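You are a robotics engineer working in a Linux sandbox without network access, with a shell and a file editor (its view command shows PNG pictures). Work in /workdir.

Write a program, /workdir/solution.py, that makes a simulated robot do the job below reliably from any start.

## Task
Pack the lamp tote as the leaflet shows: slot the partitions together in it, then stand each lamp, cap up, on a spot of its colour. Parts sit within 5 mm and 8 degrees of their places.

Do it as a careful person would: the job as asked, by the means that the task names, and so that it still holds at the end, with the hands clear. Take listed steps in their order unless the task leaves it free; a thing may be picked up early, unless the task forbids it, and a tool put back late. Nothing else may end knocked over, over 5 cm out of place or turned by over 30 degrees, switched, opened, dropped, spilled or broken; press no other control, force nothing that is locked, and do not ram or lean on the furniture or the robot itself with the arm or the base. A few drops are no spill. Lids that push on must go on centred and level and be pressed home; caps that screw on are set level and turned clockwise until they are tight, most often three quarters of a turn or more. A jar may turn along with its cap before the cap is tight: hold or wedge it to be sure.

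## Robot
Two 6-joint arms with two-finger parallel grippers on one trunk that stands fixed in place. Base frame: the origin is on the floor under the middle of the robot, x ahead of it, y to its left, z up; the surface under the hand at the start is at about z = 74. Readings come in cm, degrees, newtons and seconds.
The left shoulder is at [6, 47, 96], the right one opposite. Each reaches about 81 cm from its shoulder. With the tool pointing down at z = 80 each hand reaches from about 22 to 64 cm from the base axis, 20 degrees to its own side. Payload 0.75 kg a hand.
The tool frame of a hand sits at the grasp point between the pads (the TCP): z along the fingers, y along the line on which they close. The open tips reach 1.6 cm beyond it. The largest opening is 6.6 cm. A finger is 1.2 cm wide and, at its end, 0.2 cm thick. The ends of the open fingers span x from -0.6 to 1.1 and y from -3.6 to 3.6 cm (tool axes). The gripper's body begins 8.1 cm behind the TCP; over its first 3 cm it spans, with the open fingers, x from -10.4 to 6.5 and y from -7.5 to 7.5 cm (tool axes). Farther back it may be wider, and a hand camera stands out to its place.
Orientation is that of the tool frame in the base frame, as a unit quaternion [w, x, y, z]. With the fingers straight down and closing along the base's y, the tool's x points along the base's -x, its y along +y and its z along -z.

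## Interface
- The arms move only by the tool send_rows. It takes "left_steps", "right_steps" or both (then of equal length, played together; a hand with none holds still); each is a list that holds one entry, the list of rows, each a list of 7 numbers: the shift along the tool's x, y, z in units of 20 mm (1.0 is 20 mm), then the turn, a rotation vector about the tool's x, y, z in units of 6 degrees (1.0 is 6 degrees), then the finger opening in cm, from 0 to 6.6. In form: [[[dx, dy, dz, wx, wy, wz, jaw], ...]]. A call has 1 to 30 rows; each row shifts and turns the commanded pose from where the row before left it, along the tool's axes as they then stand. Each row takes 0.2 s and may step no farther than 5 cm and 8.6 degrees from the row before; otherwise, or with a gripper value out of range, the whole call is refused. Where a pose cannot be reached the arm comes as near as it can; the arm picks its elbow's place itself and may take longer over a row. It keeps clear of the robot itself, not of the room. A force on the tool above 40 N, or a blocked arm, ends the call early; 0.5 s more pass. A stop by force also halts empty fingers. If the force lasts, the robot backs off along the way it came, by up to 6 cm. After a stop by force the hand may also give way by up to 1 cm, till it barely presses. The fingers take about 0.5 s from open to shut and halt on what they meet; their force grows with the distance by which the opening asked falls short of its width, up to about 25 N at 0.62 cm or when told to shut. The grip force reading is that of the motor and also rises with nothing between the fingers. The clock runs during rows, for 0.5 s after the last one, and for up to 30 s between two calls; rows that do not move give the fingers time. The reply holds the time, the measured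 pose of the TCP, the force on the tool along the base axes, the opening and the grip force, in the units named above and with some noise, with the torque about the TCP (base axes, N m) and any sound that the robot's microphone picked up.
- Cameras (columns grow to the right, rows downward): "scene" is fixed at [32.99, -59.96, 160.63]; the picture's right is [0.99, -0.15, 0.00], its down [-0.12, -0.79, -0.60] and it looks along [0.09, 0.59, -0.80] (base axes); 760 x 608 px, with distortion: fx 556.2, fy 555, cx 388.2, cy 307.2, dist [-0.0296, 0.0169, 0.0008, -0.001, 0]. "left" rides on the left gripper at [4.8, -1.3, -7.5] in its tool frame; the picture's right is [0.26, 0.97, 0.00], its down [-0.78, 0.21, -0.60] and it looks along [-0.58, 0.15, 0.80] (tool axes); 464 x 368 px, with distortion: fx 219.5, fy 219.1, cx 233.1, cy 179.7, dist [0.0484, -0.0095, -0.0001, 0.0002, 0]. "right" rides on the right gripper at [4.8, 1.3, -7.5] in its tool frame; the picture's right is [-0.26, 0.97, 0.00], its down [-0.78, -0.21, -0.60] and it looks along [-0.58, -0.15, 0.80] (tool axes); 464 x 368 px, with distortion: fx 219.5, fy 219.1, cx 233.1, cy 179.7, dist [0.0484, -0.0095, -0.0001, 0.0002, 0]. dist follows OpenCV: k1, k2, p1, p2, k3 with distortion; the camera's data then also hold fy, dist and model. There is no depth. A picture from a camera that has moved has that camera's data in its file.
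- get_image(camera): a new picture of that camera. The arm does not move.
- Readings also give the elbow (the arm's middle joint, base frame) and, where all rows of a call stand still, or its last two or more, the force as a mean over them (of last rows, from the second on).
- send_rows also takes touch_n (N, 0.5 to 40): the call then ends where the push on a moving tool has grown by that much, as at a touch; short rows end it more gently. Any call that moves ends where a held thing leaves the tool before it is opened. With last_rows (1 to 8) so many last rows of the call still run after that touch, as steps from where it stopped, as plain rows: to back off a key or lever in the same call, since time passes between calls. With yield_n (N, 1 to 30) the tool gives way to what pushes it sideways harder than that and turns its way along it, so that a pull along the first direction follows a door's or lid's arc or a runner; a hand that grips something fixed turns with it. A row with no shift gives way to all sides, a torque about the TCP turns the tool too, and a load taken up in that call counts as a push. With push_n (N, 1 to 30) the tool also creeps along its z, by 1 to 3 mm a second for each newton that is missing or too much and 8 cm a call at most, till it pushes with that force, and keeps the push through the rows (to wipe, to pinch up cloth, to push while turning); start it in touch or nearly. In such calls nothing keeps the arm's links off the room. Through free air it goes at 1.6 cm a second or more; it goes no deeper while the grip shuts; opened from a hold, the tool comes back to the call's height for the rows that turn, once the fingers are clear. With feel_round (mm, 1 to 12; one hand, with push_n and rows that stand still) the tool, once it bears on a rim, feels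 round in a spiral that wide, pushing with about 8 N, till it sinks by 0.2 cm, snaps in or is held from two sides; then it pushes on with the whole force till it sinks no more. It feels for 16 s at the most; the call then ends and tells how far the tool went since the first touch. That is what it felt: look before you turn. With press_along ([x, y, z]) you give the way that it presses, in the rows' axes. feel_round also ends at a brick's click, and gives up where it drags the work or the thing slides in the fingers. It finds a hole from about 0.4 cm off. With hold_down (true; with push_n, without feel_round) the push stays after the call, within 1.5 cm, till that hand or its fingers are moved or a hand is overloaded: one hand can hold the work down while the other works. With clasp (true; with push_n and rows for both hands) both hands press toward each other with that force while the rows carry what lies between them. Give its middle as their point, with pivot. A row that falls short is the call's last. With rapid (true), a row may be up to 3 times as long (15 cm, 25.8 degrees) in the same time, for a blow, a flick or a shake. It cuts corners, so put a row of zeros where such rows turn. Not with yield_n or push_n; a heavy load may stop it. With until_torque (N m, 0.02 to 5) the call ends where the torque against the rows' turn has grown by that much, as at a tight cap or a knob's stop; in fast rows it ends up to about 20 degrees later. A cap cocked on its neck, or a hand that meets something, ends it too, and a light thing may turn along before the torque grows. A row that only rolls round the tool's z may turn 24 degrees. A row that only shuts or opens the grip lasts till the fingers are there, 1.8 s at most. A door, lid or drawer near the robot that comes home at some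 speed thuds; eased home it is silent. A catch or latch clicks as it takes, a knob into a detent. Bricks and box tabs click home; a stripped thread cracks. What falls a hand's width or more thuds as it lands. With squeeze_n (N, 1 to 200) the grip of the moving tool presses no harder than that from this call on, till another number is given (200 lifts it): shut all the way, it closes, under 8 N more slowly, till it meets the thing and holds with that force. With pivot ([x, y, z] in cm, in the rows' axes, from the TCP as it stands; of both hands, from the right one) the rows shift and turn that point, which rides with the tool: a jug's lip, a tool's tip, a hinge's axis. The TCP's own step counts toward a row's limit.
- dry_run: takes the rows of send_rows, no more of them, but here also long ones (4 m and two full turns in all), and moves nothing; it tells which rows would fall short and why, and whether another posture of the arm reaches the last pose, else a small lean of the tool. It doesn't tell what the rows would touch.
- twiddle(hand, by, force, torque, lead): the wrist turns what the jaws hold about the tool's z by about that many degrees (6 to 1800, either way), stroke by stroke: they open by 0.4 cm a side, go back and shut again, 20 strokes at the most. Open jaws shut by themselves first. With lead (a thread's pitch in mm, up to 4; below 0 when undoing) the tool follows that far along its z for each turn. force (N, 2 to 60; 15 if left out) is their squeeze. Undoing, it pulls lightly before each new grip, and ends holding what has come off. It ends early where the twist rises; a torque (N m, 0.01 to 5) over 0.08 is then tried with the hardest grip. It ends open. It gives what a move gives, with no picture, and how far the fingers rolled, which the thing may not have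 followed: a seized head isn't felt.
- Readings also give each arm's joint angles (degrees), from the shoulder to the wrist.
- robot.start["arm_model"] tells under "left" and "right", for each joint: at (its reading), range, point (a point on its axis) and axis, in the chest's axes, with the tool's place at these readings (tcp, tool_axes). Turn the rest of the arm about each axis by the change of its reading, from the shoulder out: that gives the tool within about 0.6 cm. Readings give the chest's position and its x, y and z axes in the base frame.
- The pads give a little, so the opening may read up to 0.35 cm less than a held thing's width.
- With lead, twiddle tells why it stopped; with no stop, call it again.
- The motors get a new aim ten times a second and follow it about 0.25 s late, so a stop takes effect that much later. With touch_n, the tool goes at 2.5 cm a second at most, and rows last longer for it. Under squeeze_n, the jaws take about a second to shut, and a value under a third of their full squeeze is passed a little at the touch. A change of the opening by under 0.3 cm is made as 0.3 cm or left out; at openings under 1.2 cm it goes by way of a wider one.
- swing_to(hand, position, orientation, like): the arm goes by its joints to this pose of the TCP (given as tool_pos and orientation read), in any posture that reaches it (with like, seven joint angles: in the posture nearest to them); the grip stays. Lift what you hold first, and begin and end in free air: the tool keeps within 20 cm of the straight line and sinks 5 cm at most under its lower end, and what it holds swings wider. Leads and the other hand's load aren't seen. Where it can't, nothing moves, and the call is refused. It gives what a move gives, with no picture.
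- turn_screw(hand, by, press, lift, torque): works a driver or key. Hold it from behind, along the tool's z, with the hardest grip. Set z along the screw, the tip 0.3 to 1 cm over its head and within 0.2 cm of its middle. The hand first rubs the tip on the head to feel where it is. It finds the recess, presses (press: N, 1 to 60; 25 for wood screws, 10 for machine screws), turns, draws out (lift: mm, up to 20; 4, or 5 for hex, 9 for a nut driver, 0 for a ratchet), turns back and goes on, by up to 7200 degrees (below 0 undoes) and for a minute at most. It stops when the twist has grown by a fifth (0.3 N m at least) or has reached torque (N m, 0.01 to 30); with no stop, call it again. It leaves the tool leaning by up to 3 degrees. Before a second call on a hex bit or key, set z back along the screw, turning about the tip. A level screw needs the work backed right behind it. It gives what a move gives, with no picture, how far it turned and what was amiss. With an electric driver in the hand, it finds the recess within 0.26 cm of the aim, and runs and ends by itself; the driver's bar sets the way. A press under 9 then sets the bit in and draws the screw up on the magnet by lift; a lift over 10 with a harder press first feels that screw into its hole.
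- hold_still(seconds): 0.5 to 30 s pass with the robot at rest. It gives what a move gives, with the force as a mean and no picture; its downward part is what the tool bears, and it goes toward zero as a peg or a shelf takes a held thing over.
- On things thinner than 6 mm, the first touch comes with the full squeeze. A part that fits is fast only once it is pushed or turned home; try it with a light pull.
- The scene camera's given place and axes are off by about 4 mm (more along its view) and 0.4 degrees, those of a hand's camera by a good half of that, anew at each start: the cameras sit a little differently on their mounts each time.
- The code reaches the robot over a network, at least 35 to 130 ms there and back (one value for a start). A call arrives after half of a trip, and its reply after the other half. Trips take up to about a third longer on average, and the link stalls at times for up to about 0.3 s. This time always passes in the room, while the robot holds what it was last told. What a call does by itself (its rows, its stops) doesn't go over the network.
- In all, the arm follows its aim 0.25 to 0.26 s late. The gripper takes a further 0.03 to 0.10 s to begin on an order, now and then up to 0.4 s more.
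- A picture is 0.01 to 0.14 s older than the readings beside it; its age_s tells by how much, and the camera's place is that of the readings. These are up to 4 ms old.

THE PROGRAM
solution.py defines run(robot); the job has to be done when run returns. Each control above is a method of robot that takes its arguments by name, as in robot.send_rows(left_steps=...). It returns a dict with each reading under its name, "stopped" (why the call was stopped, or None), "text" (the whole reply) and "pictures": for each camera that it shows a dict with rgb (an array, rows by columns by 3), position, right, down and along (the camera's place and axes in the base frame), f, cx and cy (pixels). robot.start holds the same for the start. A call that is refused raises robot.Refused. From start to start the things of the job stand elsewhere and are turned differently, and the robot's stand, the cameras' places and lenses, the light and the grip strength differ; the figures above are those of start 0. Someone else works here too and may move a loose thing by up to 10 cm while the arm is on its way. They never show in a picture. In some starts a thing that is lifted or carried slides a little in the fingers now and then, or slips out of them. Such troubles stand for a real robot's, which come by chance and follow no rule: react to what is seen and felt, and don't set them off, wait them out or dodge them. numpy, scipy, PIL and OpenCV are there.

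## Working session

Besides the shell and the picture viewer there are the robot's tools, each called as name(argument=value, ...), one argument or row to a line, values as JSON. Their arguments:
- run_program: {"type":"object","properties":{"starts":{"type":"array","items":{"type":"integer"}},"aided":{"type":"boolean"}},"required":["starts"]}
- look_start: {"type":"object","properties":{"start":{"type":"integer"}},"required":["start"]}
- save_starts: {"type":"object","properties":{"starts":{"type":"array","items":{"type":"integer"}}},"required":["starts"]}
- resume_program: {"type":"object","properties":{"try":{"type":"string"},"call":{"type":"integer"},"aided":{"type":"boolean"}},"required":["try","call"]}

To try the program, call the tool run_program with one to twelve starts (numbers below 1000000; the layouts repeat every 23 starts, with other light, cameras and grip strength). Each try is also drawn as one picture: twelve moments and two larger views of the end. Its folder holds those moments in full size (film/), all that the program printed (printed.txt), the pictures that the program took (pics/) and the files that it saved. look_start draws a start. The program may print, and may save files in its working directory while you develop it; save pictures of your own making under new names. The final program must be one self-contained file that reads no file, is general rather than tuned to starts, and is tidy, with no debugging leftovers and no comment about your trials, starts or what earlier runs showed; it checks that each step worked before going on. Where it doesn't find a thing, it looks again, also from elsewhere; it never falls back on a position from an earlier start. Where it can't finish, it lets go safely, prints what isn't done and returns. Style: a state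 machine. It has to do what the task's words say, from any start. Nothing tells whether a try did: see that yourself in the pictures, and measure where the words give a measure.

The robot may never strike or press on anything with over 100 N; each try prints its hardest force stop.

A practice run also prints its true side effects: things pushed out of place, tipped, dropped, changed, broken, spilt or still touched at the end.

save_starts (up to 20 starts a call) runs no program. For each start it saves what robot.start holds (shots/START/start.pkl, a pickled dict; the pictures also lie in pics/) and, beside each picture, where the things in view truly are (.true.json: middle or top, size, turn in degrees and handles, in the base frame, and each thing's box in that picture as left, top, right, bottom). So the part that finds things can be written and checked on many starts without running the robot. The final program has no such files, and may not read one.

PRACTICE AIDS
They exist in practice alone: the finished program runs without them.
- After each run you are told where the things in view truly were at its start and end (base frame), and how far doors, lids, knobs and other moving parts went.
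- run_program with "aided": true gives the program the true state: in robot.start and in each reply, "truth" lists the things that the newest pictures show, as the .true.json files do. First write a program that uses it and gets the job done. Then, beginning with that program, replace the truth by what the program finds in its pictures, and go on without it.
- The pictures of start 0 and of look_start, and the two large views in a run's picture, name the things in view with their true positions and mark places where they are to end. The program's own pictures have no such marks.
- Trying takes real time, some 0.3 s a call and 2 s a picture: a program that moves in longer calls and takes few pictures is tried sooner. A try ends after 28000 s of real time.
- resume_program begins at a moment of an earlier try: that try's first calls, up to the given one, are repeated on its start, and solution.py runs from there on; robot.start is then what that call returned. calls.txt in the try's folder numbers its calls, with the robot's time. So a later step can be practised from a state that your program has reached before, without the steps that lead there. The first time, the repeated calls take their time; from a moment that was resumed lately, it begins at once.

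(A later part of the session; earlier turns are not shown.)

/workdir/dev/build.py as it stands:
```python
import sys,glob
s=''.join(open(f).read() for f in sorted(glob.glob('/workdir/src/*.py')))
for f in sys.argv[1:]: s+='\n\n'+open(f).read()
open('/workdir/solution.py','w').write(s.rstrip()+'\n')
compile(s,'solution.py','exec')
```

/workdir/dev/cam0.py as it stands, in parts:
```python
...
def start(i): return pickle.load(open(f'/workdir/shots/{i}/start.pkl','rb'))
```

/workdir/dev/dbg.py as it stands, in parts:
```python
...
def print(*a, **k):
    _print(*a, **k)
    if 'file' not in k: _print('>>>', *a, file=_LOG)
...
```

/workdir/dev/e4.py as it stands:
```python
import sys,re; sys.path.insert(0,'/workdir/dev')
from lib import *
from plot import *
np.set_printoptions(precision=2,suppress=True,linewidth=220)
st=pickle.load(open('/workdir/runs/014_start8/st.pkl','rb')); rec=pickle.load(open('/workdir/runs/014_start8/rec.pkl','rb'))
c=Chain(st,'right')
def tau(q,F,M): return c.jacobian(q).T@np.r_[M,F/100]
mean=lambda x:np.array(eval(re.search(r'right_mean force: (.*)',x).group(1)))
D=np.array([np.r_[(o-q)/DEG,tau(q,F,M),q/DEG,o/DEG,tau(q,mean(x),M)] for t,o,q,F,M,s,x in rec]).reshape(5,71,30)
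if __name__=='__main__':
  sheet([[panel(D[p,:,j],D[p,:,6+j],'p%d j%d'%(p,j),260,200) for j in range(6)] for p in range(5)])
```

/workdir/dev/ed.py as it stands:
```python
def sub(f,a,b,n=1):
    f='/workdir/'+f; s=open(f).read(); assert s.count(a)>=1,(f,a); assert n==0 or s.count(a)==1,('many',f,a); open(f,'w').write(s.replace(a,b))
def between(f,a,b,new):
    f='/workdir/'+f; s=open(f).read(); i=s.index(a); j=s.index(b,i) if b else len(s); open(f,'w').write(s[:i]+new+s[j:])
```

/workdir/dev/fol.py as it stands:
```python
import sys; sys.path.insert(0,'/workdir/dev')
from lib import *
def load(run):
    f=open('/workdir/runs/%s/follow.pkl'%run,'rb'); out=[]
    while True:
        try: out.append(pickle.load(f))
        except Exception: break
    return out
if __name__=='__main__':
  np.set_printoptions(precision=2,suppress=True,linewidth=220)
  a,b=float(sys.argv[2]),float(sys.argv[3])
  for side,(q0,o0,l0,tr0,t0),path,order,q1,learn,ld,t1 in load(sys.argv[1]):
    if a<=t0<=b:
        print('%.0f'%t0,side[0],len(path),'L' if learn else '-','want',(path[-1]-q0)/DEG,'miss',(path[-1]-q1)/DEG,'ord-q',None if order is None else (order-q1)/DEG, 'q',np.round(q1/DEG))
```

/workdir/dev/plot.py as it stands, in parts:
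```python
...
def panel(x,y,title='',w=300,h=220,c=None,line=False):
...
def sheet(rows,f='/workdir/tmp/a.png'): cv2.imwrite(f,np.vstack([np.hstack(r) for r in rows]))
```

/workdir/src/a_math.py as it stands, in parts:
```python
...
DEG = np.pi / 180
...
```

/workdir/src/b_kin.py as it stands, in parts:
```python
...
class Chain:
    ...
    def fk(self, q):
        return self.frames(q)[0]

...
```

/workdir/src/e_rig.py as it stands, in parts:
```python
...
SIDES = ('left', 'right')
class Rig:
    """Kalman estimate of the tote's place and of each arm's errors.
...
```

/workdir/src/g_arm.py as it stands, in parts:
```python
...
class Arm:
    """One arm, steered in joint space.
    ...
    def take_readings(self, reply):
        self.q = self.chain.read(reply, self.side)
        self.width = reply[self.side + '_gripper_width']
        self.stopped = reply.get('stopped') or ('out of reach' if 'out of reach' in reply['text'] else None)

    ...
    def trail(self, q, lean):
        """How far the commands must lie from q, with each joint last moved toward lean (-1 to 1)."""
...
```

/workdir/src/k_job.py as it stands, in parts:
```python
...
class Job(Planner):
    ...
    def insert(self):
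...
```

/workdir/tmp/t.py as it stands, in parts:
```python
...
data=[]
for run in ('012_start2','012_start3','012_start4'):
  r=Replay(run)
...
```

View /workdir/tmp/a.png

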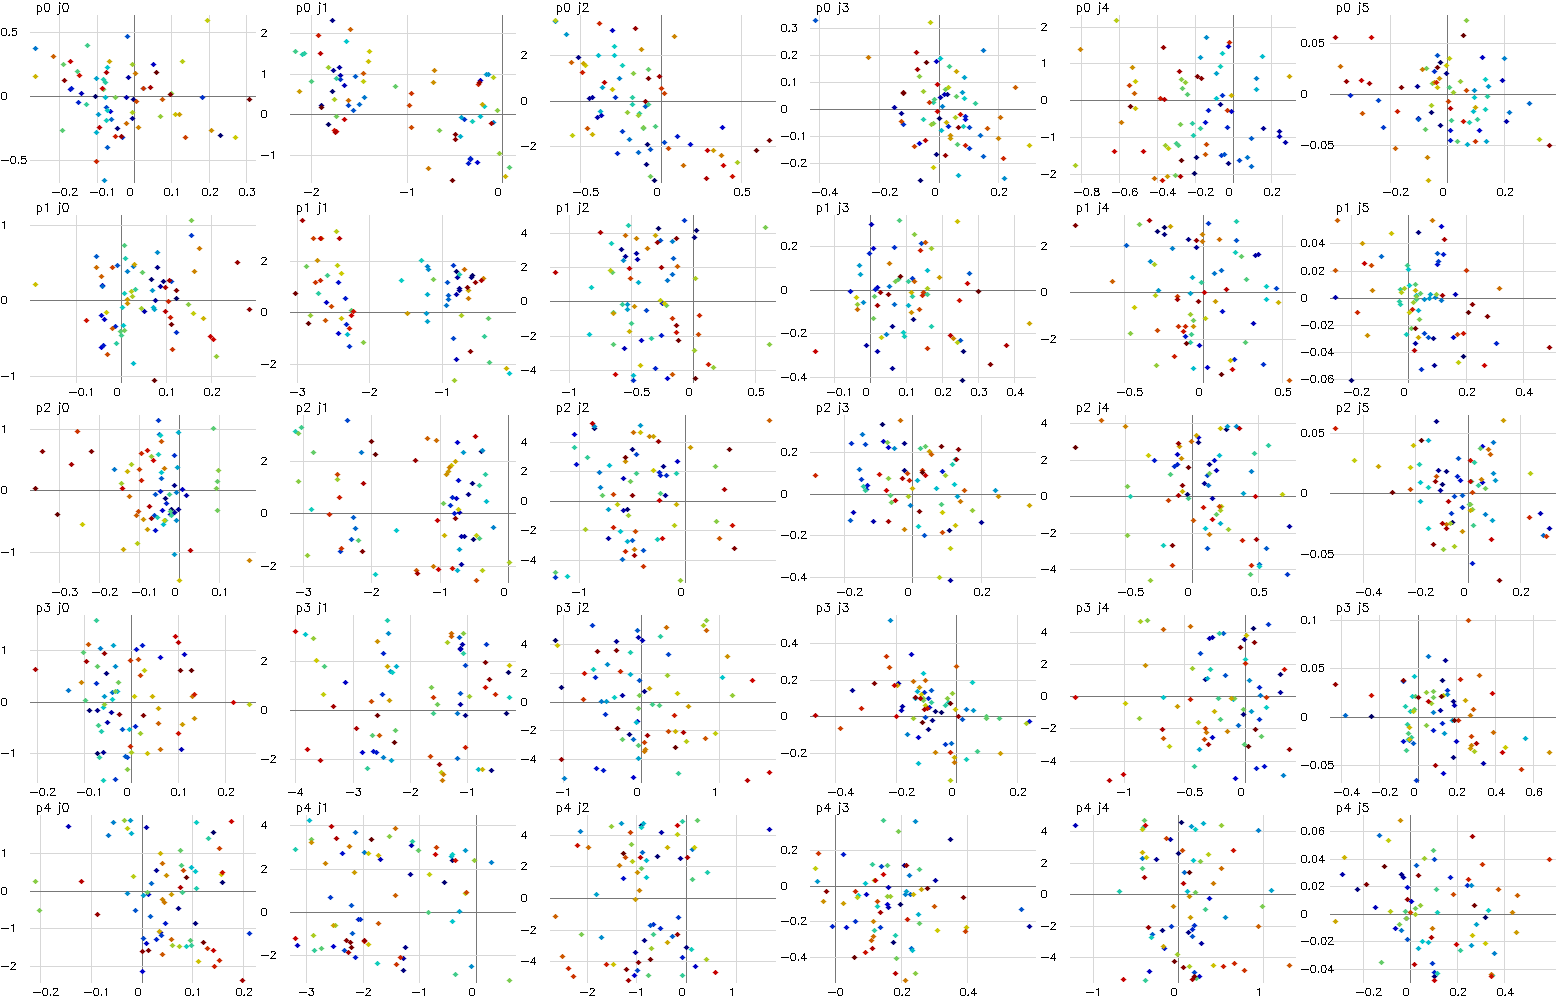

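```bash
cd /workdir && cat > dev/e5.py <<'E'
from e4 import *
W=np.array([np.r_[mean(x),M] for t,o,q,F,M,s,x in rec]).reshape(5,71,6)
for p in range(5):
    X=np.c_[D[p,:,:6],np.ones(71)]
    B=np.linalg.lstsq(X,W[p],rcond=None)[0]
    print(p,'sd',W[p].std(0),'res',(W[p]-X@B).std(0)); print(B.T)
for k in range(24,45): print(D[3,k,:6],(D[3,k,18:24]-D[3,k-1,18:24]),(D[3,k,12:18]-D[3,k-1,12:18]),W[3,k])
E
cd dev && python e5.py
```

```text
0 sd [6.01 0.6  2.81 0.06 0.25 0.03] res [3.27 0.42 1.93 0.06 0.21 0.03]
[[-5.04 -5.3   8.18 -4.21  4.53 -4.32 -2.2 ]
 [-1.13  0.4  -0.91 -1.05 -0.63  0.62  0.01]
 [-5.21  1.44  5.92 -4.9   1.18 -0.75  1.83]
 [-0.    0.   -0.01 -0.   -0.05 -0.   -0.01]
 [-0.53 -0.02 -0.17 -0.45 -0.64  0.15 -0.18]
 [-0.11  0.   -0.01  0.06 -0.    0.04  0.  ]]
1 sd [10.68  1.05  2.53  0.07  0.25  0.05] res [6.26 0.71 2.09 0.06 0.23 0.04]
[[-10.24  -8.82   4.78   3.07  15.36  12.64 -12.2 ]
 [ -0.57   0.84  -0.21  -1.14  -1.26  -1.53   1.36]
 [ -5.2    0.88   2.93   1.31   4.42   4.51   1.27]
 [ -0.14  -0.02   0.01  -0.1   -0.02   0.02  -0.01]
 [ -0.4   -0.03  -0.26   0.29  -0.19   0.24  -0.15]
 [  0.02  -0.01  -0.05   0.08  -0.02   0.09  -0.04]]
2 sd [12.21  1.13  2.75  0.07  0.27  0.05] res [8.08 0.73 2.31 0.06 0.25 0.04]
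[[ -9.46  -9.66   4.15   6.8   21.58   4.7  -15.25]
 [ -0.9    0.94  -0.41  -1.67  -1.92   0.16   1.33]
 [ -3.18   0.85   2.33   1.31   4.9    0.85   0.87]
 [ -0.02  -0.02  -0.01   0.06  -0.01   0.04  -0.03]
 [ -0.39   0.02  -0.3    0.19  -0.39   0.08  -0.11]
 [  0.01  -0.01   0.05   0.02   0.08   0.07   0.  ]]
3 sd [13.44  1.22  2.63  0.07  0.26  0.06] res [8.61 0.75 2.45 0.06 0.24 0.05]
[[  7.59 -11.22   5.22  -9.75  20.61  -8.42 -16.23]
 [ -1.95   1.01  -0.7    0.59  -2.05   0.93   1.44]
 [  3.4    0.18   1.89  -0.95   3.81  -2.59   0.38]
 [  0.02   0.    -0.06  -0.18  -0.08  -0.07  -0.01]
 [  0.38  -0.06  -0.38   0.12  -0.48  -0.08  -0.19]
 [ -0.07   0.01   0.06   0.04   0.08   0.07   0.04]]
4 sd [16.    1.76  3.32  0.06  0.27  0.09] res [9.59 1.17 2.96 0.06 0.27 0.09]
[[ 26.17 -13.16   1.39   3.74  23.34  -5.17 -21.27]
 [ -4.27   1.29  -0.51  -0.7   -3.     0.84   1.99]
 [  7.83  -0.41   2.11   0.5    6.85  -1.99  -0.76]
 [  0.01  -0.01   0.02  -0.18   0.03  -0.03   0.03]
 [  0.68  -0.03  -0.04  -0.06   0.06  -0.28  -0.09]
 [  0.19  -0.01   0.02  -0.02   0.04  -0.02  -0.01]]
[-0.03 -2.24 -0.13 -0.13 -0.31  0.56] [0.   0.   0.   0.   0.   0.59] [-0.01 -0.1   0.1  -0.01 -0.06  0.21] [-5.97  1.16 -4.26 -0.12 -0.05  0.02]
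[-0.   -0.8  -0.06 -0.13 -0.1  -0.05] [0.   3.09 0.   0.   0.   0.  ] [-0.03  1.65 -0.08 -0.01 -0.22  0.61] [-5.48  0.22  1.04  0.12  0.11  0.01]
[-0.06 -3.83  1.04 -0.11 -0.68 -0.02] [ 0.   -3.84  0.    0.    0.    0.  ] [ 0.05 -0.81 -1.1  -0.01  0.58 -0.03] [-1.19 -0.28 -6.41  0.   -0.33  0.03]
[-0.04 -2.32 -0.35  0.05  0.18 -0.03] [0.   0.78 0.   0.   0.   0.  ] [-0.02 -0.73  1.39 -0.16 -0.86  0.01] [ 2.35 -0.15 -3.23  0.05 -0.29  0.05]
[-0.06 -0.26 -0.62  0.03  0.01 -0.04] [0.   3.35 0.   0.   0.   0.  ] [0.02 1.29 0.27 0.02 0.17 0.01] [-12.84   0.91  -0.44   0.09  -0.17   0.04]
[-0.06 -2.39 -0.13 -0.03 -0.29 -0.06] [ 0.   -2.13  0.    0.    0.    0.  ] [ 0.    0.   -0.48  0.06  0.3   0.02] [-6.2   0.75 -4.78 -0.13 -0.33  0.05]
[-0.07 -1.07  0.25 -0.04 -0.21 -0.06] [0.   2.55 0.   0.   0.   0.  ] [ 0.    1.23 -0.38  0.01 -0.08 -0.01] [-17.22   1.87  -1.62   0.04  -0.18   0.05]
[-0.07 -2.74  0.48 -0.08 -0.42 -0.04] [ 0.   -1.65  0.    0.    0.    0.  ] [ 0.01  0.02 -0.23  0.05  0.21 -0.02] [22.22 -1.88  2.39 -0.01  0.37 -0.06]
[-0.07 -1.59  0.14  0.07 -0.22 -0.06] [0.   1.13 0.   0.   0.   0.  ] [-0.   -0.02  0.33 -0.15 -0.2   0.03] [-2.56  0.34 -0.92 -0.02 -0.03  0.04]
[-0.1  -3.51  0.24  0.14 -0.2  -0.05] [ 0.   -3.61  0.    0.    0.    0.  ] [ 0.03 -1.7  -0.09 -0.07 -0.01 -0.01] [ 9.35 -1.14 -3.26 -0.08 -0.05  0.02]
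[-0.1  -2.67 -0.03  0.1  -0.   -0.02] [0.   0.77 0.   0.   0.   0.  ] [ 0.   -0.07  0.27  0.04 -0.2  -0.04] [17.01 -1.72  0.59 -0.1   0.03 -0.04]
[-0.07 -2.27 -0.24  0.1   0.14 -0.02] [0.   0.36 0.   0.   0.   0.  ] [-0.03 -0.04  0.21 -0.   -0.14  0.  ] [14.4  -1.12  1.15 -0.01  0.31 -0.08]
[-0.03 -1.52 -0.03 -0.11 -0.01  0.08] [0.  0.7 0.  0.  0.  0. ] [-0.04 -0.04 -0.21  0.21  0.15 -0.1 ] [ 3.39 -0.16 -0.23 -0.06 -0.26  0.03]
[-0.03 -1.63 -0.03 -0.11 -0.09  0.08] [ 0.   -0.13  0.    0.    0.    0.  ] [ 0.01 -0.01 -0.    0.    0.08  0.  ] [-0.46 -0.02 -1.56 -0.08 -0.3   0.03]
[-0.01 -1.07  0.84 -0.03 -0.81  0.04] [0.  2.1 0.  0.  0.  0. ] [-0.03  1.54 -0.87 -0.08  0.72  0.04] [-17.67   1.44  -1.86   0.04  -0.31   0.08]
[-0.06 -3.7   1.17 -0.02 -0.88  0.04] [ 0.  -3.9  0.   0.   0.   0. ] [ 0.05 -1.27 -0.33 -0.01  0.07 -0.  ] [10.31 -1.12 -2.52 -0.04 -0.27  0.03]
[ 0.02 -0.97  0.34 -0.14 -0.44  0.07] [0.   4.07 0.   0.   0.   0.  ] [-0.08  1.34  0.83  0.13 -0.44 -0.02] [-11.79   1.56  -0.61   0.04  -0.1    0.01]
[-0.   -1.35  0.79  0.23 -0.87  0.29] [ 0.    0.    0.    1.33 -0.51  0.53] [ 0.02  0.39 -0.45  0.96 -0.08  0.31] [-22.63   2.31  -2.9   -0.09  -0.01   0.03]
[ 0.25 -1.46  0.59 -0.02 -0.38 -0.02] [ 0.87  0.    0.    0.    0.22 -0.81] [ 0.62  0.11  0.21  0.25 -0.27 -0.5 ] [ 4.91 -0.57  3.58 -0.06  0.35 -0.08]
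[ 0.03 -3.52  0.96 -0.1  -0.63  0.13] [-0.17 -2.36  0.    0.    1.79  0.  ] [ 0.06 -0.29 -0.37  0.08  2.03 -0.15] [10.13 -1.   -3.37 -0.09 -0.2   0.01]
[ 0.01 -3.65  0.47 -0.12 -0.99  0.46] [ 0.   -2.59  0.    0.   -2.69  1.61] [ 0.02 -2.46  0.49  0.01 -2.32  1.28] [ 3.43 -0.39 -4.12  0.04  0.34 -0.03]
```

```bash
cd /workdir && cat > dev/e6.py <<'E'
from fol import *
from plot import *
np.set_printoptions(precision=2,suppress=True,linewidth=220)
runs=['012_start2','012_start3','012_start4','013_start5','013_start7','013_start8','013_start10']
R=[]
for ri,run in enumerate(runs):
    st=pickle.load(open('/workdir/runs/%s/start.pkl'%run,'rb')); rig=Rig(st)
    class Ro: start=st
    arms={s:Arm(Ro,rig,s) for s in SIDES}
    for side,(q0,o0,l0,tr0,t0),path,order,q1,learn,ld,t1 in load(run):
        if order is None or not learn: continue
        a=arms[side]; lean,last=l0.copy(),q0
        if o0 is None: lean=np.zeros(6)
        for q in path: lean=np.clip(lean+(q-last)/(0.02*DEG),-1,1); last=q
        base=a.trail(q1,lean); r=(order-q1-base)/DEG
        moved=(q1-q0)/DEG; prev=path[-2] if len(path)>1 else q0
        R.append(np.r_[ri*2+SIDES.index(side),len(path),ld,t0,q1/DEG,lean,r,moved,(path[-1]-prev)/DEG,(path[-1]-q1)/DEG])
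R=np.array(R); np.save('/workdir/tmp/R.npy',R)
rows=[]
for s in (-1,1):
  for long in (0,1):
    row=[]
    for j in range(6):
        m=(R[:,10+j]==s)&(abs(R[:,22+j])>.1)&((R[:,1]>1)==long)
        row.append(panel(R[m,6],R[m,16+j],'j%d s%d long%d sd %.2f'%(j,s,long,R[m,16+j].std()),260,220,R[m,0]))
    rows.append(row)
sheet(rows)
E
cd dev && python e6.py
```

```text
(no output)
```

View /workdir/tmp/a.png

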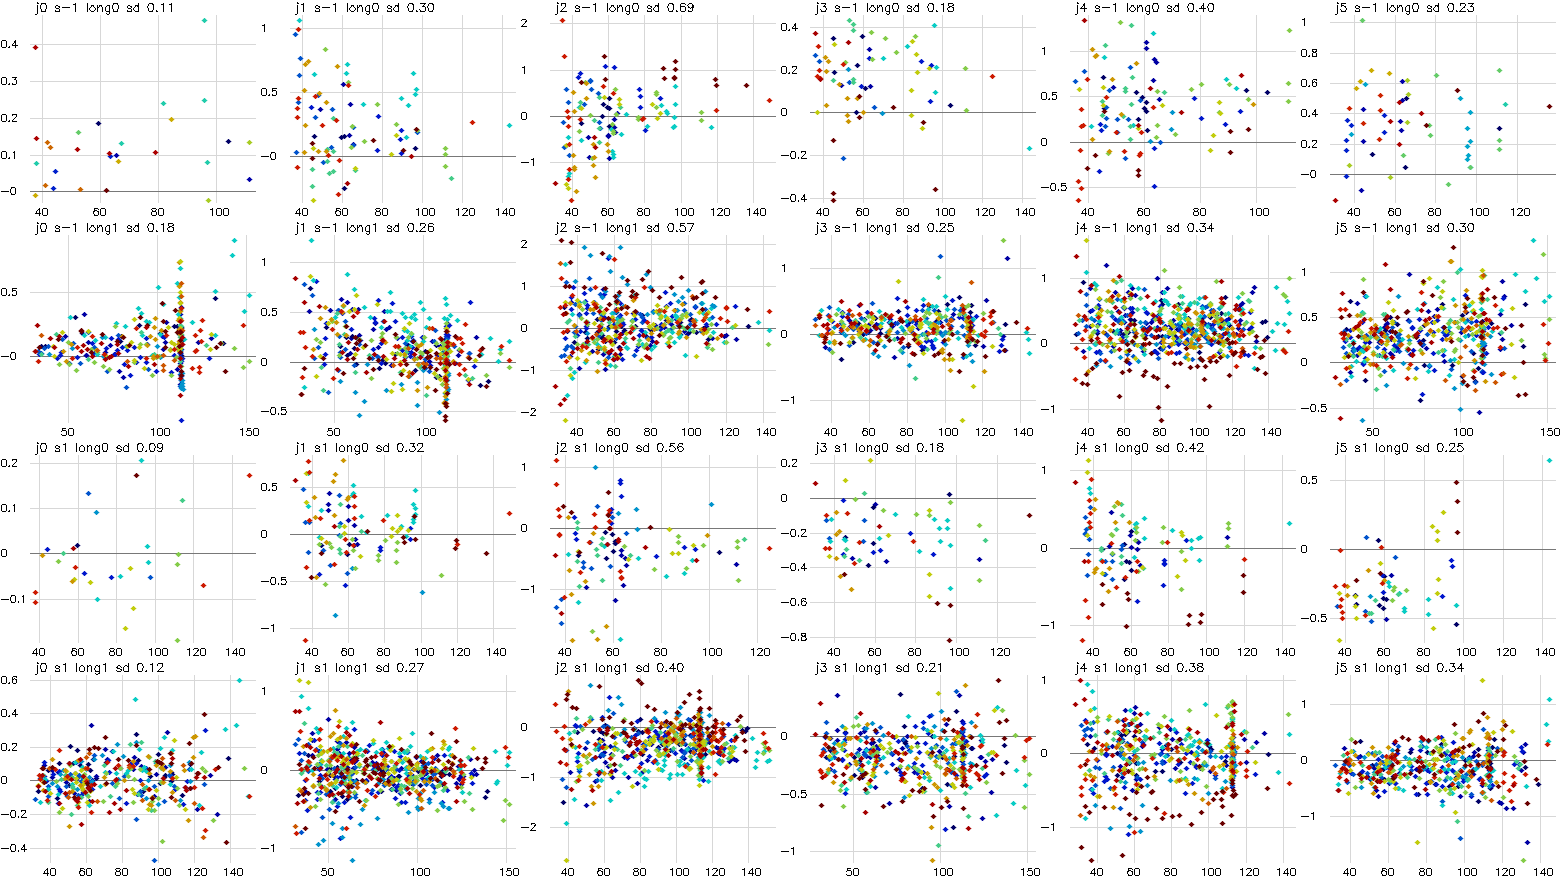

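```bash
cd /workdir && cat > dev/e7.py <<'E'
import numpy as np
np.set_printoptions(precision=2,suppress=True,linewidth=220)
R=np.load('/workdir/tmp/R.npy')
def sim(j,g_dir,g_common,decay_long,prior=(0,0),clip=9,sel=lambda x:x[1]<=6):
    errs=[]
    for a in np.unique(R[:,0]):
        tr=np.array(prior,float); c=0
        for x in R[R[:,0]==a]:
            s=x[10+j]
            if x[1]>6: c*=decay_long
            if abs(s)!=1 or abs(x[22+j])<.05: continue
            e=x[16+j]-tr[int(s>0)]-c
            if sel(x): errs.append(e)
            e=np.clip(e,-clip,clip)
            tr[int(s>0)]+=g_dir*e; c+=g_common*e
    return np.sqrt(np.mean(np.square(errs)))
for j in range(6):
    pri=[np.mean(R[(R[:,10+j]==s)&(abs(R[:,22+j])>.05)&(R[:,1]<=6),16+j]) for s in (-1,1)]
    print(j,'prior',np.array(pri),'cur %.3f none %.3f prior %.3f'%(sim(j,.6,0,1),sim(j,0,0,1),sim(j,0,0,1,pri)))
    for gd in (0,.05,.1,.2): print('    gd',gd,[np.array([sim(j,gd,gc,d,pri) for gc in (0,.2,.4,.6)]) for d in (0,.5,1)])
E
python dev/e7.py
```

```text
0 prior [0.09 0.01] cur 0.124 none 0.134 prior 0.119
    gd 0 [array([0.12, 0.11, 0.1 , 0.1 ]), array([0.12, 0.1 , 0.1 , 0.1 ]), array([0.12, 0.11, 0.1 , 0.11])]
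    gd 0.05 [array([0.11, 0.1 , 0.1 , 0.1 ]), array([0.11, 0.1 , 0.1 , 0.1 ]), array([0.11, 0.1 , 0.1 , 0.11])]
    gd 0.1 [array([0.11, 0.1 , 0.1 , 0.1 ]), array([0.11, 0.1 , 0.1 , 0.1 ]), array([0.11, 0.11, 0.11, 0.11])]
    gd 0.2 [array([0.11, 0.1 , 0.1 , 0.11]), array([0.11, 0.1 , 0.1 , 0.11]), array([0.11, 0.11, 0.11, 0.12])]
1 prior [0.21 0.  ] cur 0.233 none 0.296 prior 0.277
    gd 0 [array([0.28, 0.23, 0.22, 0.22]), array([0.28, 0.22, 0.21, 0.22]), array([0.28, 0.22, 0.22, 0.22])]
    gd 0.05 [array([0.25, 0.22, 0.21, 0.21]), array([0.25, 0.21, 0.21, 0.21]), array([0.25, 0.22, 0.21, 0.22])]
    gd 0.1 [array([0.24, 0.21, 0.21, 0.22]), array([0.24, 0.21, 0.21, 0.22]), array([0.24, 0.22, 0.22, 0.22])]
    gd 0.2 [array([0.23, 0.21, 0.21, 0.22]), array([0.23, 0.21, 0.21, 0.22]), array([0.23, 0.22, 0.22, 0.23])]
2 prior [-0.02 -0.36] cur 0.405 none 0.619 prior 0.543
    gd 0 [array([0.54, 0.43, 0.4 , 0.41]), array([0.54, 0.42, 0.39, 0.4 ]), array([0.54, 0.41, 0.4 , 0.41])]
    gd 0.05 [array([0.47, 0.4 , 0.38, 0.39]), array([0.47, 0.39, 0.38, 0.39]), array([0.47, 0.39, 0.38, 0.39])]
    gd 0.1 [array([0.44, 0.39, 0.38, 0.39]), array([0.44, 0.39, 0.38, 0.39]), array([0.44, 0.39, 0.38, 0.39])]
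    gd 0.2 [array([0.42, 0.39, 0.38, 0.4 ]), array([0.42, 0.39, 0.38, 0.4 ]), array([0.42, 0.39, 0.39, 0.4 ])]
3 prior [ 0.07 -0.2 ] cur 0.205 none 0.250 prior 0.206
    gd 0 [array([0.21, 0.19, 0.18, 0.19]), array([0.21, 0.19, 0.18, 0.19]), array([0.21, 0.19, 0.19, 0.19])]
    gd 0.05 [array([0.2 , 0.19, 0.18, 0.19]), array([0.2 , 0.19, 0.19, 0.19]), array([0.2 , 0.19, 0.19, 0.2 ])]
    gd 0.1 [array([0.19, 0.19, 0.19, 0.19]), array([0.19, 0.19, 0.19, 0.19]), array([0.19, 0.19, 0.19, 0.2 ])]
    gd 0.2 [array([0.19, 0.19, 0.19, 0.2 ]), array([0.19, 0.19, 0.19, 0.2 ]), array([0.19, 0.2 , 0.2 , 0.21])]
4 prior [ 0.28 -0.02] cur 0.315 none 0.455 prior 0.385
    gd 0 [array([0.39, 0.33, 0.31, 0.32]), array([0.39, 0.31, 0.3 , 0.31]), array([0.39, 0.29, 0.3 , 0.31])]
    gd 0.05 [array([0.32, 0.3 , 0.3 , 0.31]), array([0.32, 0.3 , 0.3 , 0.31]), array([0.32, 0.29, 0.3 , 0.31])]
    gd 0.1 [array([0.31, 0.3 , 0.3 , 0.32]), array([0.31, 0.29, 0.3 , 0.32]), array([0.31, 0.3 , 0.3 , 0.32])]
    gd 0.2 [array([0.3 , 0.3 , 0.31, 0.33]), array([0.3 , 0.3 , 0.31, 0.33]), array([0.3 , 0.3 , 0.31, 0.33])]
5 prior [ 0.33 -0.15] cur 0.275 none 0.369 prior 0.277
    gd 0 [array([0.28, 0.25, 0.25, 0.25]), array([0.28, 0.25, 0.25, 0.25]), array([0.28, 0.26, 0.25, 0.26])]
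    gd 0.05 [array([0.26, 0.25, 0.24, 0.25]), array([0.26, 0.25, 0.24, 0.25]), array([0.26, 0.25, 0.25, 0.26])]
    gd 0.1 [array([0.26, 0.24, 0.24, 0.25]), array([0.26, 0.25, 0.25, 0.25]), array([0.26, 0.25, 0.26, 0.26])]
    gd 0.2 [array([0.26, 0.25, 0.25, 0.26]), array([0.26, 0.25, 0.25, 0.26]), array([0.26, 0.26, 0.26, 0.27])]
```

```bash
cd /workdir/dev && cat > e5.py <<'E'
from e4 import *
for p in (0,3):
  for k in range(1,25): print(D[p,k,:6],(D[p,k,18:24]-D[p,k-1,18:24]),(D[p,k,12:18]-D[p,k-1,12:18]),rec[p*71+k][0])
  print()
E
python e5.py
```

```text
[ 0.23 -1.79 -0.08 -0.06 -0.19 -0.06] [0.41 0.   0.   0.   0.   0.  ] [ 0.07 -0.04  0.04  0.06 -0.01  0.03] step1
[-0.05 -1.9  -0.09 -0.01 -0.02 -0.02] [ 0.   -1.38  0.    0.    0.    0.  ] [ 0.28 -1.27  0.01 -0.05 -0.17 -0.03] step1
[-0.   -1.78 -0.51  0.03 -0.06 -0.  ] [ 0.   0.  -2.3  0.   0.   0. ] [-0.04 -0.12 -1.87 -0.04  0.04 -0.02] step4
[-0.01 -1.77 -0.45 -0.13  0.16 -0.1 ] [ 0.    0.    0.   -1.45  0.    0.  ] [ 0.   -0.01 -0.07 -1.3  -0.23  0.1 ] step4
[-0.02 -1.71 -0.43 -0.15  0.25 -0.1 ] [0.   0.   0.   0.   0.94 0.  ] [ 0.01 -0.06 -0.02  0.02  0.86 -0.  ] step1
[-0.02 -1.69 -0.4   0.    0.27  0.21] [0.   0.   0.   0.   0.   1.24] [ 0.   -0.02 -0.03 -0.16 -0.03  0.93] step1
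[-0.14 -1.66 -0.37  0.02  0.25  0.19] [-0.09  0.    0.    0.    0.    0.  ] [ 0.03 -0.03 -0.03 -0.01  0.03  0.02] step4
[ 0.05 -0.23 -0.31 -0.01 -0.03  0.12] [0.   2.76 0.   0.   0.   0.  ] [-0.19  1.33 -0.06  0.03  0.27  0.07] step4
[-0.07 -0.26  0.38 -0.07 -0.01  0.11] [0.   0.   2.51 0.   0.   0.  ] [ 0.12  0.04  1.82  0.06 -0.02  0.01] step1
[-0.17 -0.34  0.18  0.09 -0.14  0.01] [0.   0.   0.   2.76 0.   0.  ] [0.11 0.07 0.2  2.6  0.13 0.11] step1
[-0.17 -0.35  0.1   0.09 -0.13  0.01] [0.   0.   0.   0.   0.01 0.  ] [-0.    0.02  0.08  0.   -0.   -0.  ] step4
[-0.15 -0.33 -0.27  0.03 -0.03 -0.34] [ 0.    0.    0.    0.    0.   -2.73] [-0.02 -0.02  0.37  0.06 -0.1  -2.37] step4
[ 0.18 -0.4  -0.29 -0.12 -0.06 -0.05] [0.75 0.   0.   0.   0.   0.  ] [ 0.42  0.06  0.01  0.15  0.03 -0.3 ] step1
[-0.03 -1.7  -0.24  0.1  -0.06 -0.23] [ 0.   -4.18  0.    0.    0.    0.  ] [ 0.22 -2.88 -0.04 -0.22  0.    0.18] step1
[-0.08 -1.62  0.02  0.1   0.03 -0.25] [0.   0.   0.93 0.   0.   0.  ] [ 0.04 -0.08  0.67  0.   -0.1   0.02] step4
[-0.02 -1.57 -0.07 -0.42 -0.05 -0.03] [ 0.    0.    0.   -2.28  0.    0.  ] [-0.06 -0.05  0.09 -1.76  0.08 -0.21] step4
[-0.07 -1.54 -0.1   0.15  0.1  -0.1 ] [0.   0.   0.   0.   0.14 0.  ] [ 0.05 -0.03  0.03 -0.57 -0.    0.07] step1
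[-0.06 -1.5  -0.14  0.14  0.1   0.29] [0.   0.   0.   0.   0.   1.62] [-0.01 -0.04  0.04  0.01 -0.    1.23] step1
[-0.26 -1.45 -0.2   0.15  0.07  0.22] [-1.67  0.    0.    0.    0.    0.  ] [-1.47 -0.05  0.05 -0.01  0.02  0.07] step4
[ 0.02 -0.1  -0.26  0.01  0.12  0.2 ] [0.   2.33 0.   0.   0.   0.  ] [-0.29  0.99  0.06  0.14 -0.05  0.02] step4
[-0.08 -0.15 -0.66  0.22 -0.14  0.1 ] [ 0.    0.   -3.51  0.    0.    0.  ] [ 0.1   0.05 -3.1  -0.21  0.27  0.1 ] step1
[-0.1  -0.16 -0.59  0.08 -0.17  0.15] [ 0.    0.    0.   -0.15  0.    0.  ] [ 0.02  0.01 -0.07 -0.01  0.03 -0.05] step1
[-0.1  -0.43 -0.37  0.09 -0.09  0.14] [ 0.    0.    0.    0.   -0.58  0.  ] [ 0.01  0.27 -0.22 -0.01 -0.66  0.01] step4
[-0.1  -0.44 -0.38  0.06  0.12  0.07] [0.   0.   0.   0.   0.   0.32] [ 0.    0.    0.01  0.02 -0.22  0.38] step4

[-0.09 -0.32 -1.03 -0.07  0.3   0.13] [-0.37  0.    0.    0.    0.    0.  ] [-0.35  0.03 -0.08  0.02 -0.22 -0.37] step1
[-0.05 -0.58 -0.15 -0.09 -0.01  0.18] [0.   1.25 0.   0.   0.   0.  ] [-0.04  1.52 -0.88  0.03  0.31 -0.06] step1
[-0.07 -1.04  0.04 -0.08 -0.33  0.19] [ 0.    0.   -1.35  0.    0.    0.  ] [ 0.02  0.46 -1.53 -0.02  0.31 -0.  ] step4
[-0.06 -1.11 -0.31 -0.35 -0.01  0.14] [ 0.    0.    0.   -1.07  0.    0.  ] [-0.01  0.07  0.35 -0.8  -0.32  0.04] step4
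[-0.04 -1.13 -0.24 -0.18  0.29  0.12] [0.   0.   0.   0.   0.75 0.  ] [-0.02  0.01 -0.07 -0.17  0.45  0.03] step1
[-0.05 -1.09 -0.04 -0.19 -0.27  0.34] [0.   0.   0.   0.   0.   0.51] [ 0.01 -0.04 -0.2   0.01  0.56  0.28] step1
[ 0.11 -1.13  0.02 -0.18 -0.3   0.19] [0.16 0.   0.   0.   0.   0.  ] [-0.    0.04 -0.05 -0.01  0.03  0.15] step4
[ 0.11 -3.14 -0.05 -0.15 -0.27  0.2 ] [ 0.   -3.43  0.    0.    0.    0.  ] [-0.   -1.42  0.07 -0.03 -0.03 -0.01] step4
[ 0.06 -2.83 -0.09 -0.13 -0.08  0.13] [0.   0.   2.16 0.   0.   0.  ] [ 0.05 -0.3   2.21 -0.02 -0.19  0.07] step1
[ 0.01 -2.65 -0.57  0.24  0.16 -0.08] [0.   0.   0.   1.82 0.   0.  ] [ 0.05 -0.19  0.48  1.45 -0.25  0.21] step1
[ 0.02 -2.58 -0.48 -0.09  0.1   0.08] [ 0.    0.    0.    0.   -1.75  0.  ] [-0.01 -0.06 -0.09  0.33 -1.69 -0.16] step4
[ 0.01 -2.47 -0.59 -0.09  0.12  0.13] [0.   0.   0.   0.   0.   0.06] [ 0.01 -0.11  0.11  0.   -0.02  0.01] step4
[-0.07 -2.48 -0.45 -0.11  0.12  0.15] [-0.22  0.    0.    0.    0.    0.  ] [-0.14  0.01 -0.14  0.01  0.   -0.02] step1
[-0.03 -0.67 -0.62 -0.04  0.2  -0.01] [0.   4.67 0.   0.   0.   0.  ] [-0.04  2.86  0.17 -0.07 -0.08  0.16] step1
[-0.01 -1.04  0.35 -0.1  -0.37 -0.07] [0.   0.   0.44 0.   0.   0.  ] [-0.03  0.37 -0.53  0.07  0.56  0.07] step4
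[-0.02 -1.12 -0.02  0.02 -0.16 -0.04] [ 0.    0.    0.   -1.43  0.    0.  ] [ 0.01  0.08  0.37 -1.55 -0.21 -0.03] step4
[-0.01 -1.13 -0.05 -0.08 -0.18 -0.02] [0.   0.   0.   0.   2.32 0.  ] [-0.01  0.01  0.03  0.1   2.34 -0.02] step1
[-0.04 -1.17 -0.1  -0.02 -0.06 -0.38] [ 0.    0.    0.    0.    0.   -1.99] [ 0.03  0.04  0.06 -0.06 -0.12 -1.64] step1
[-0.14 -1.17 -0.51  0.03  0.13  0.05] [-0.51  0.    0.    0.    0.    0.  ] [-0.42  0.01  0.41 -0.05 -0.19 -0.43] step4
[-0.07 -2.46 -0.98 -0.16  0.32  0.08] [ 0.   -4.04  0.    0.    0.    0.  ] [-0.07 -2.75  0.47  0.2  -0.19 -0.03] step4
[-0.03 -2.38 -0.43 -0.22  0.04  0.15] [ 0.   0.  -0.1  0.   0.   0. ] [-0.03 -0.08 -0.65  0.05  0.28 -0.07] step1
[-0.06 -2.35 -0.44  0.06  0.05  0.14] [0.   0.   0.   0.76 0.   0.  ] [ 0.02 -0.02  0.01  0.48 -0.01  0.01] step1
[-0.04 -2.34 -0.03 -0.14 -0.38  0.18] [ 0.    0.    0.    0.   -1.42  0.  ] [-0.02 -0.02 -0.41  0.19 -1.   -0.04] step4
[-0.03 -2.24 -0.13 -0.13 -0.31  0.56] [0.   0.   0.   0.   0.   0.59] [-0.01 -0.1   0.1  -0.01 -0.06  0.21] step4
```

```bash
cd /workdir && cat > dev/p3.py <<'E'
import pickle
def run(robot):
    rig=Rig(robot.start); arm=Arm(robot,rig,'right'); rec=[]
    rng=np.random.default_rng(0)
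    Z=[0]*6+[6.6]
    def roll(d): return [0,0,0,0,0,d/6,6.6]
    def push(d): return [0,0,d/2,0,0,0,6.6]
    ends={'plain':[Z],'still':[Z]*5,'roll1':[roll(1),roll(-1),Z],'roll2':[roll(1.5),roll(-3),roll(3),roll(-1.5),Z]}
    for P in ([-5,10,90,0,80,10],[-5,47,38,-12,85,10]):
        q=np.array(P)*DEG
        T=arm.chain.fk(q)
        x,y,z,w=Rotation.from_matrix(T[:3,:3]).as_quat().tolist()
        r=robot.swing_to(hand='right',position=T[:3,3].tolist(),orientation=[w,x,y,z]); arm.order=q.copy()
        for k in range(80):
            name=list(ends)[k%4]
            end=q+rng.uniform(-1,1,6)*DEG
            via=end+np.array([1,-2.5,-1.3,1,1,1])*rng.uniform(1.5,2.2,6)*DEG
            rows=arm.rows(arm.order,via)+[Z]+arm.rows(via,(via+end)/2)+arm.rows((via+end)/2,end)+ends[name]
            arm.order=end
            arm.take_readings(robot.send_rows(right_steps=[rows])); rec.append(((end-arm.q)/DEG))
        a=np.array(rec[-80:]).reshape(20,4,6)
        for i,n in enumerate(ends): print(n,np.round(a[:,i].mean(0),2),np.round(a[:,i].std(0),2))
E
python dev/build.py dev/p3.py
```

```text
(no output)
```

run_program(
  starts=[8],
  aided=true,
)

```text
start 8: the program ran to its end; ended at 373 s after 162 calls; force stops 0; side effects: none; picture: runs/015_start8/film.png
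truly, at the start (base frame, cm): grey lamp tote middle [39.8, -4.4, 76.7], turned -93.0 degrees; long partition middle [51.4, -1.6, 77.3], turned -92.0 degrees; short partition middle [40.4, -30.6, 77.3], turned -18.0 degrees; short partition middle [39.2, -34.4, 77.3], turned -18.0 degrees; short partition middle [37.9, -38.2, 77.3], turned -18.0 degrees; short partition middle [36.7, -42.0, 77.3], turned -18.0 degrees; red reflector lamp middle [57.5, 12.9, 77.8], turned 64.0 degrees; red reflector lamp middle [25.1, -37.9, 77.8], turned -17.0 degrees; yellow reflector lamp middle [38.0, 35.1, 77.8], turned -144.0 degrees; yellow reflector lamp middle [50.5, 24.0, 77.8], turned -31.0 degrees; green reflector lamp middle [51.0, -43.7, 77.8], turned -174.0 degrees; green reflector lamp middle [29.7, 28.1, 77.8], turned 83.0 degrees; blue reflector lamp middle [23.4, -6.9, 77.8], turned 28.0 degrees; blue reflector lamp middle [24.4, -18.9, 77.8], turned -73.0 degrees; white reflector lamp middle [63.4, 29.8, 77.8], turned 100.0 degrees; white reflector lamp middle [38.4, 18.2, 77.8], turned -31.0 degrees
truly, at the end (base frame, cm): grey lamp tote middle [39.8, -4.4, 76.7], turned -93.0 degrees; long partition middle [51.4, -1.6, 77.3], turned -92.0 degrees; short partition middle [40.4, -30.6, 77.3], turned -18.0 degrees; short partition middle [39.2, -34.4, 77.3], turned -18.0 degrees; short partition middle [37.9, -38.2, 77.3], turned -18.0 degrees; short partition middle [36.7, -42.0, 77.3], turned -18.0 degrees; red reflector lamp middle [57.5, 12.9, 77.8], turned 64.0 degrees; red reflector lamp middle [25.1, -37.9, 77.8], turned -17.0 degrees; yellow reflector lamp middle [38.0, 35.1, 77.8], turned -144.0 degrees; yellow reflector lamp middle [50.5, 24.0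, 77.8], turned -31.0 degrees; green reflector lamp middle [51.0, -43.7, 77.8], turned -174.0 degrees; green reflector lamp middle [29.7, 28.1, 77.8], turned 83.0 degrees; blue reflector lamp middle [23.4, -6.9, 77.8], turned 28.0 degrees; blue reflector lamp middle [24.4, -18.9, 77.8], turned -73.0 degrees; white reflector lamp middle [63.4, 29.8, 77.8], turned 100.0 degrees; white reflector lamp middle [38.4, 18.2, 77.8], turned -31.0 degrees
plain [-0.2  -0.3   0.26 -0.08 -0.36 -0.3 ] [0.2  0.18 0.34 0.11 0.29 0.26]
still [-0.19 -0.28  0.13 -0.04 -0.28 -0.29] [0.21 0.24 0.31 0.08 0.19 0.27]
roll1 [-0.1  -0.43  0.22 -0.07 -0.31 -0.25] [0.14 0.16 0.19 0.08 0.15 0.16]
roll2 [-0.15 -0.4   0.07  0.05 -0.25 -0.37] [0.1  0.15 0.24 0.1  0.13 0.17]
plain [-0.11 -0.39 -0.16 -0.19 -0.21 -0.22] [0.14 0.56 1.04 0.13 0.51 0.23]
still [-0.15 -0.34 -0.44 -0.14 -0.08 -0.27] [0.19 0.59 1.18 0.13 0.63 0.27]
roll1 [-0.12 -0.61 -0.48 -0.09 -0.02 -0.25] [0.11 0.48 0.65 0.08 0.32 0.15]
roll2 [-0.08 -0.61 -0.4  -0.02 -0.11 -0.31] [0.09 0.22 0.39 0.09 0.22 0.13]
```

```bash
cd /workdir && python - <<'E'
import sys; sys.path.insert(0,'dev')
from ed import *
sub('dev/p3.py',"ends={'plain':[Z],'still':[Z]*5,'roll1':[roll(1),roll(-1),Z],'roll2':[roll(1.5),roll(-3),roll(3),roll(-1.5),Z]}",
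"""def dith(a,n): return [roll(a)]+[roll(2*a*(-1)**(i+1)) for i in range(n-1)]+[roll(a*(-1)**n),Z]
    ends={'a.4x4':dith(.4,4),'a.7x4':dith(.7,4),'a1x4':dith(1,4),'a.4x8':dith(.4,8),'a.7x8':dith(.7,8),'a1x8':dith(1,8)}""")
sub('dev/p3.py','range(80)','range(120)'); sub('dev/p3.py','k%4','k%6'); sub('dev/p3.py','rec[-80:]).reshape(20,4,6)','rec[-120:]).reshape(20,6,6)')
E
python dev/build.py dev/p3.py
```

```text
(no output)
```

run_program(
  starts=[8],
  aided=true,
)

```text
start 8: the program ran to its end; ended at 772 s after 242 calls; force stops 0; side effects: none; picture: runs/016_start8/film.png
truly, at the start (base frame, cm): grey lamp tote middle [39.8, -4.4, 76.7], turned -93.0 degrees; long partition middle [51.4, -1.6, 77.3], turned -92.0 degrees; short partition middle [40.4, -30.6, 77.3], turned -18.0 degrees; short partition middle [39.2, -34.4, 77.3], turned -18.0 degrees; short partition middle [37.9, -38.2, 77.3], turned -18.0 degrees; short partition middle [36.7, -42.0, 77.3], turned -18.0 degrees; red reflector lamp middle [57.5, 12.9, 77.8], turned 64.0 degrees; red reflector lamp middle [25.1, -37.9, 77.8], turned -17.0 degrees; yellow reflector lamp middle [38.0, 35.1, 77.8], turned -144.0 degrees; yellow reflector lamp middle [50.5, 24.0, 77.8], turned -31.0 degrees; green reflector lamp middle [51.0, -43.7, 77.8], turned -174.0 degrees; green reflector lamp middle [29.7, 28.1, 77.8], turned 83.0 degrees; blue reflector lamp middle [23.4, -6.9, 77.8], turned 28.0 degrees; blue reflector lamp middle [24.4, -18.9, 77.8], turned -73.0 degrees; white reflector lamp middle [63.4, 29.8, 77.8], turned 100.0 degrees; white reflector lamp middle [38.4, 18.2, 77.8], turned -31.0 degrees
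truly, at the end (base frame, cm): grey lamp tote middle [39.8, -4.4, 76.7], turned -93.0 degrees; long partition middle [51.4, -1.6, 77.3], turned -92.0 degrees; short partition middle [40.4, -30.6, 77.3], turned -18.0 degrees; short partition middle [39.2, -34.4, 77.3], turned -18.0 degrees; short partition middle [37.9, -38.2, 77.3], turned -18.0 degrees; short partition middle [36.7, -42.0, 77.3], turned -18.0 degrees; red reflector lamp middle [57.5, 12.9, 77.8], turned 64.0 degrees; red reflector lamp middle [25.1, -37.9, 77.8], turned -17.0 degrees; yellow reflector lamp middle [38.0, 35.1, 77.8], turned -144.0 degrees; yellow reflector lamp middle [50.5, 24.0, 77.8], turned -31.0 degrees; green reflector lamp middle [51.0, -43.7, 77.8], turned -174.0 degrees; green reflector lamp middle [29.7, 28.1, 77.8], turned 83.0 degrees; blue reflector lamp middle [23.4, -6.9, 77.8], turned 28.0 degrees; blue reflector lamp middle [24.4, -18.9, 77.8], turned -73.0 degrees; white reflector lamp middle [63.4, 29.8, 77.8], turned 100.0 degrees; white reflector lamp middle [38.4, 18.2, 77.8], turned -31.0 degrees
a.4x4 [-0.16 -0.47  0.24  0.06 -0.37 -0.17] [0.12 0.1  0.13 0.08 0.16 0.14]
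a.7x4 [-0.16 -0.42  0.09  0.07 -0.28  0.  ] [0.12 0.13 0.23 0.1  0.17 0.18]
a1x4 [-0.14 -0.48  0.09  0.06 -0.26  0.05] [0.09 0.1  0.14 0.09 0.13 0.12]
a.4x8 [-0.15 -0.43  0.04  0.01 -0.27 -0.19] [0.08 0.11 0.2  0.09 0.17 0.09]
a.7x8 [-0.11 -0.48  0.05  0.07 -0.2  -0.04] [0.1  0.13 0.15 0.09 0.16 0.12]
a1x8 [-0.09 -0.47 -0.02  0.03 -0.23  0.01] [0.09 0.11 0.2  0.11 0.16 0.16]
a.4x4 [-0.09 -0.26 -1.   -0.13  0.11 -0.08] [0.08 0.23 0.43 0.07 0.29 0.15]
a.7x4 [-0.08 -0.51 -0.86 -0.1   0.06  0.07] [0.08 0.37 0.49 0.12 0.26 0.11]
a1x4 [-0.08 -0.46 -0.98 -0.08  0.14  0.13] [0.07 0.31 0.51 0.12 0.29 0.09]
a.4x8 [-0.09 -0.51 -0.71 -0.1   0.02 -0.09] [0.05 0.27 0.45 0.07 0.27 0.09]
a.7x8 [-0.07 -0.52 -0.93 -0.07  0.1   0.03] [0.06 0.34 0.39 0.1  0.24 0.11]
a1x8 [-0.06 -0.54 -1.03 -0.08  0.16  0.15] [0.07 0.36 0.53 0.09 0.3  0.12]
```

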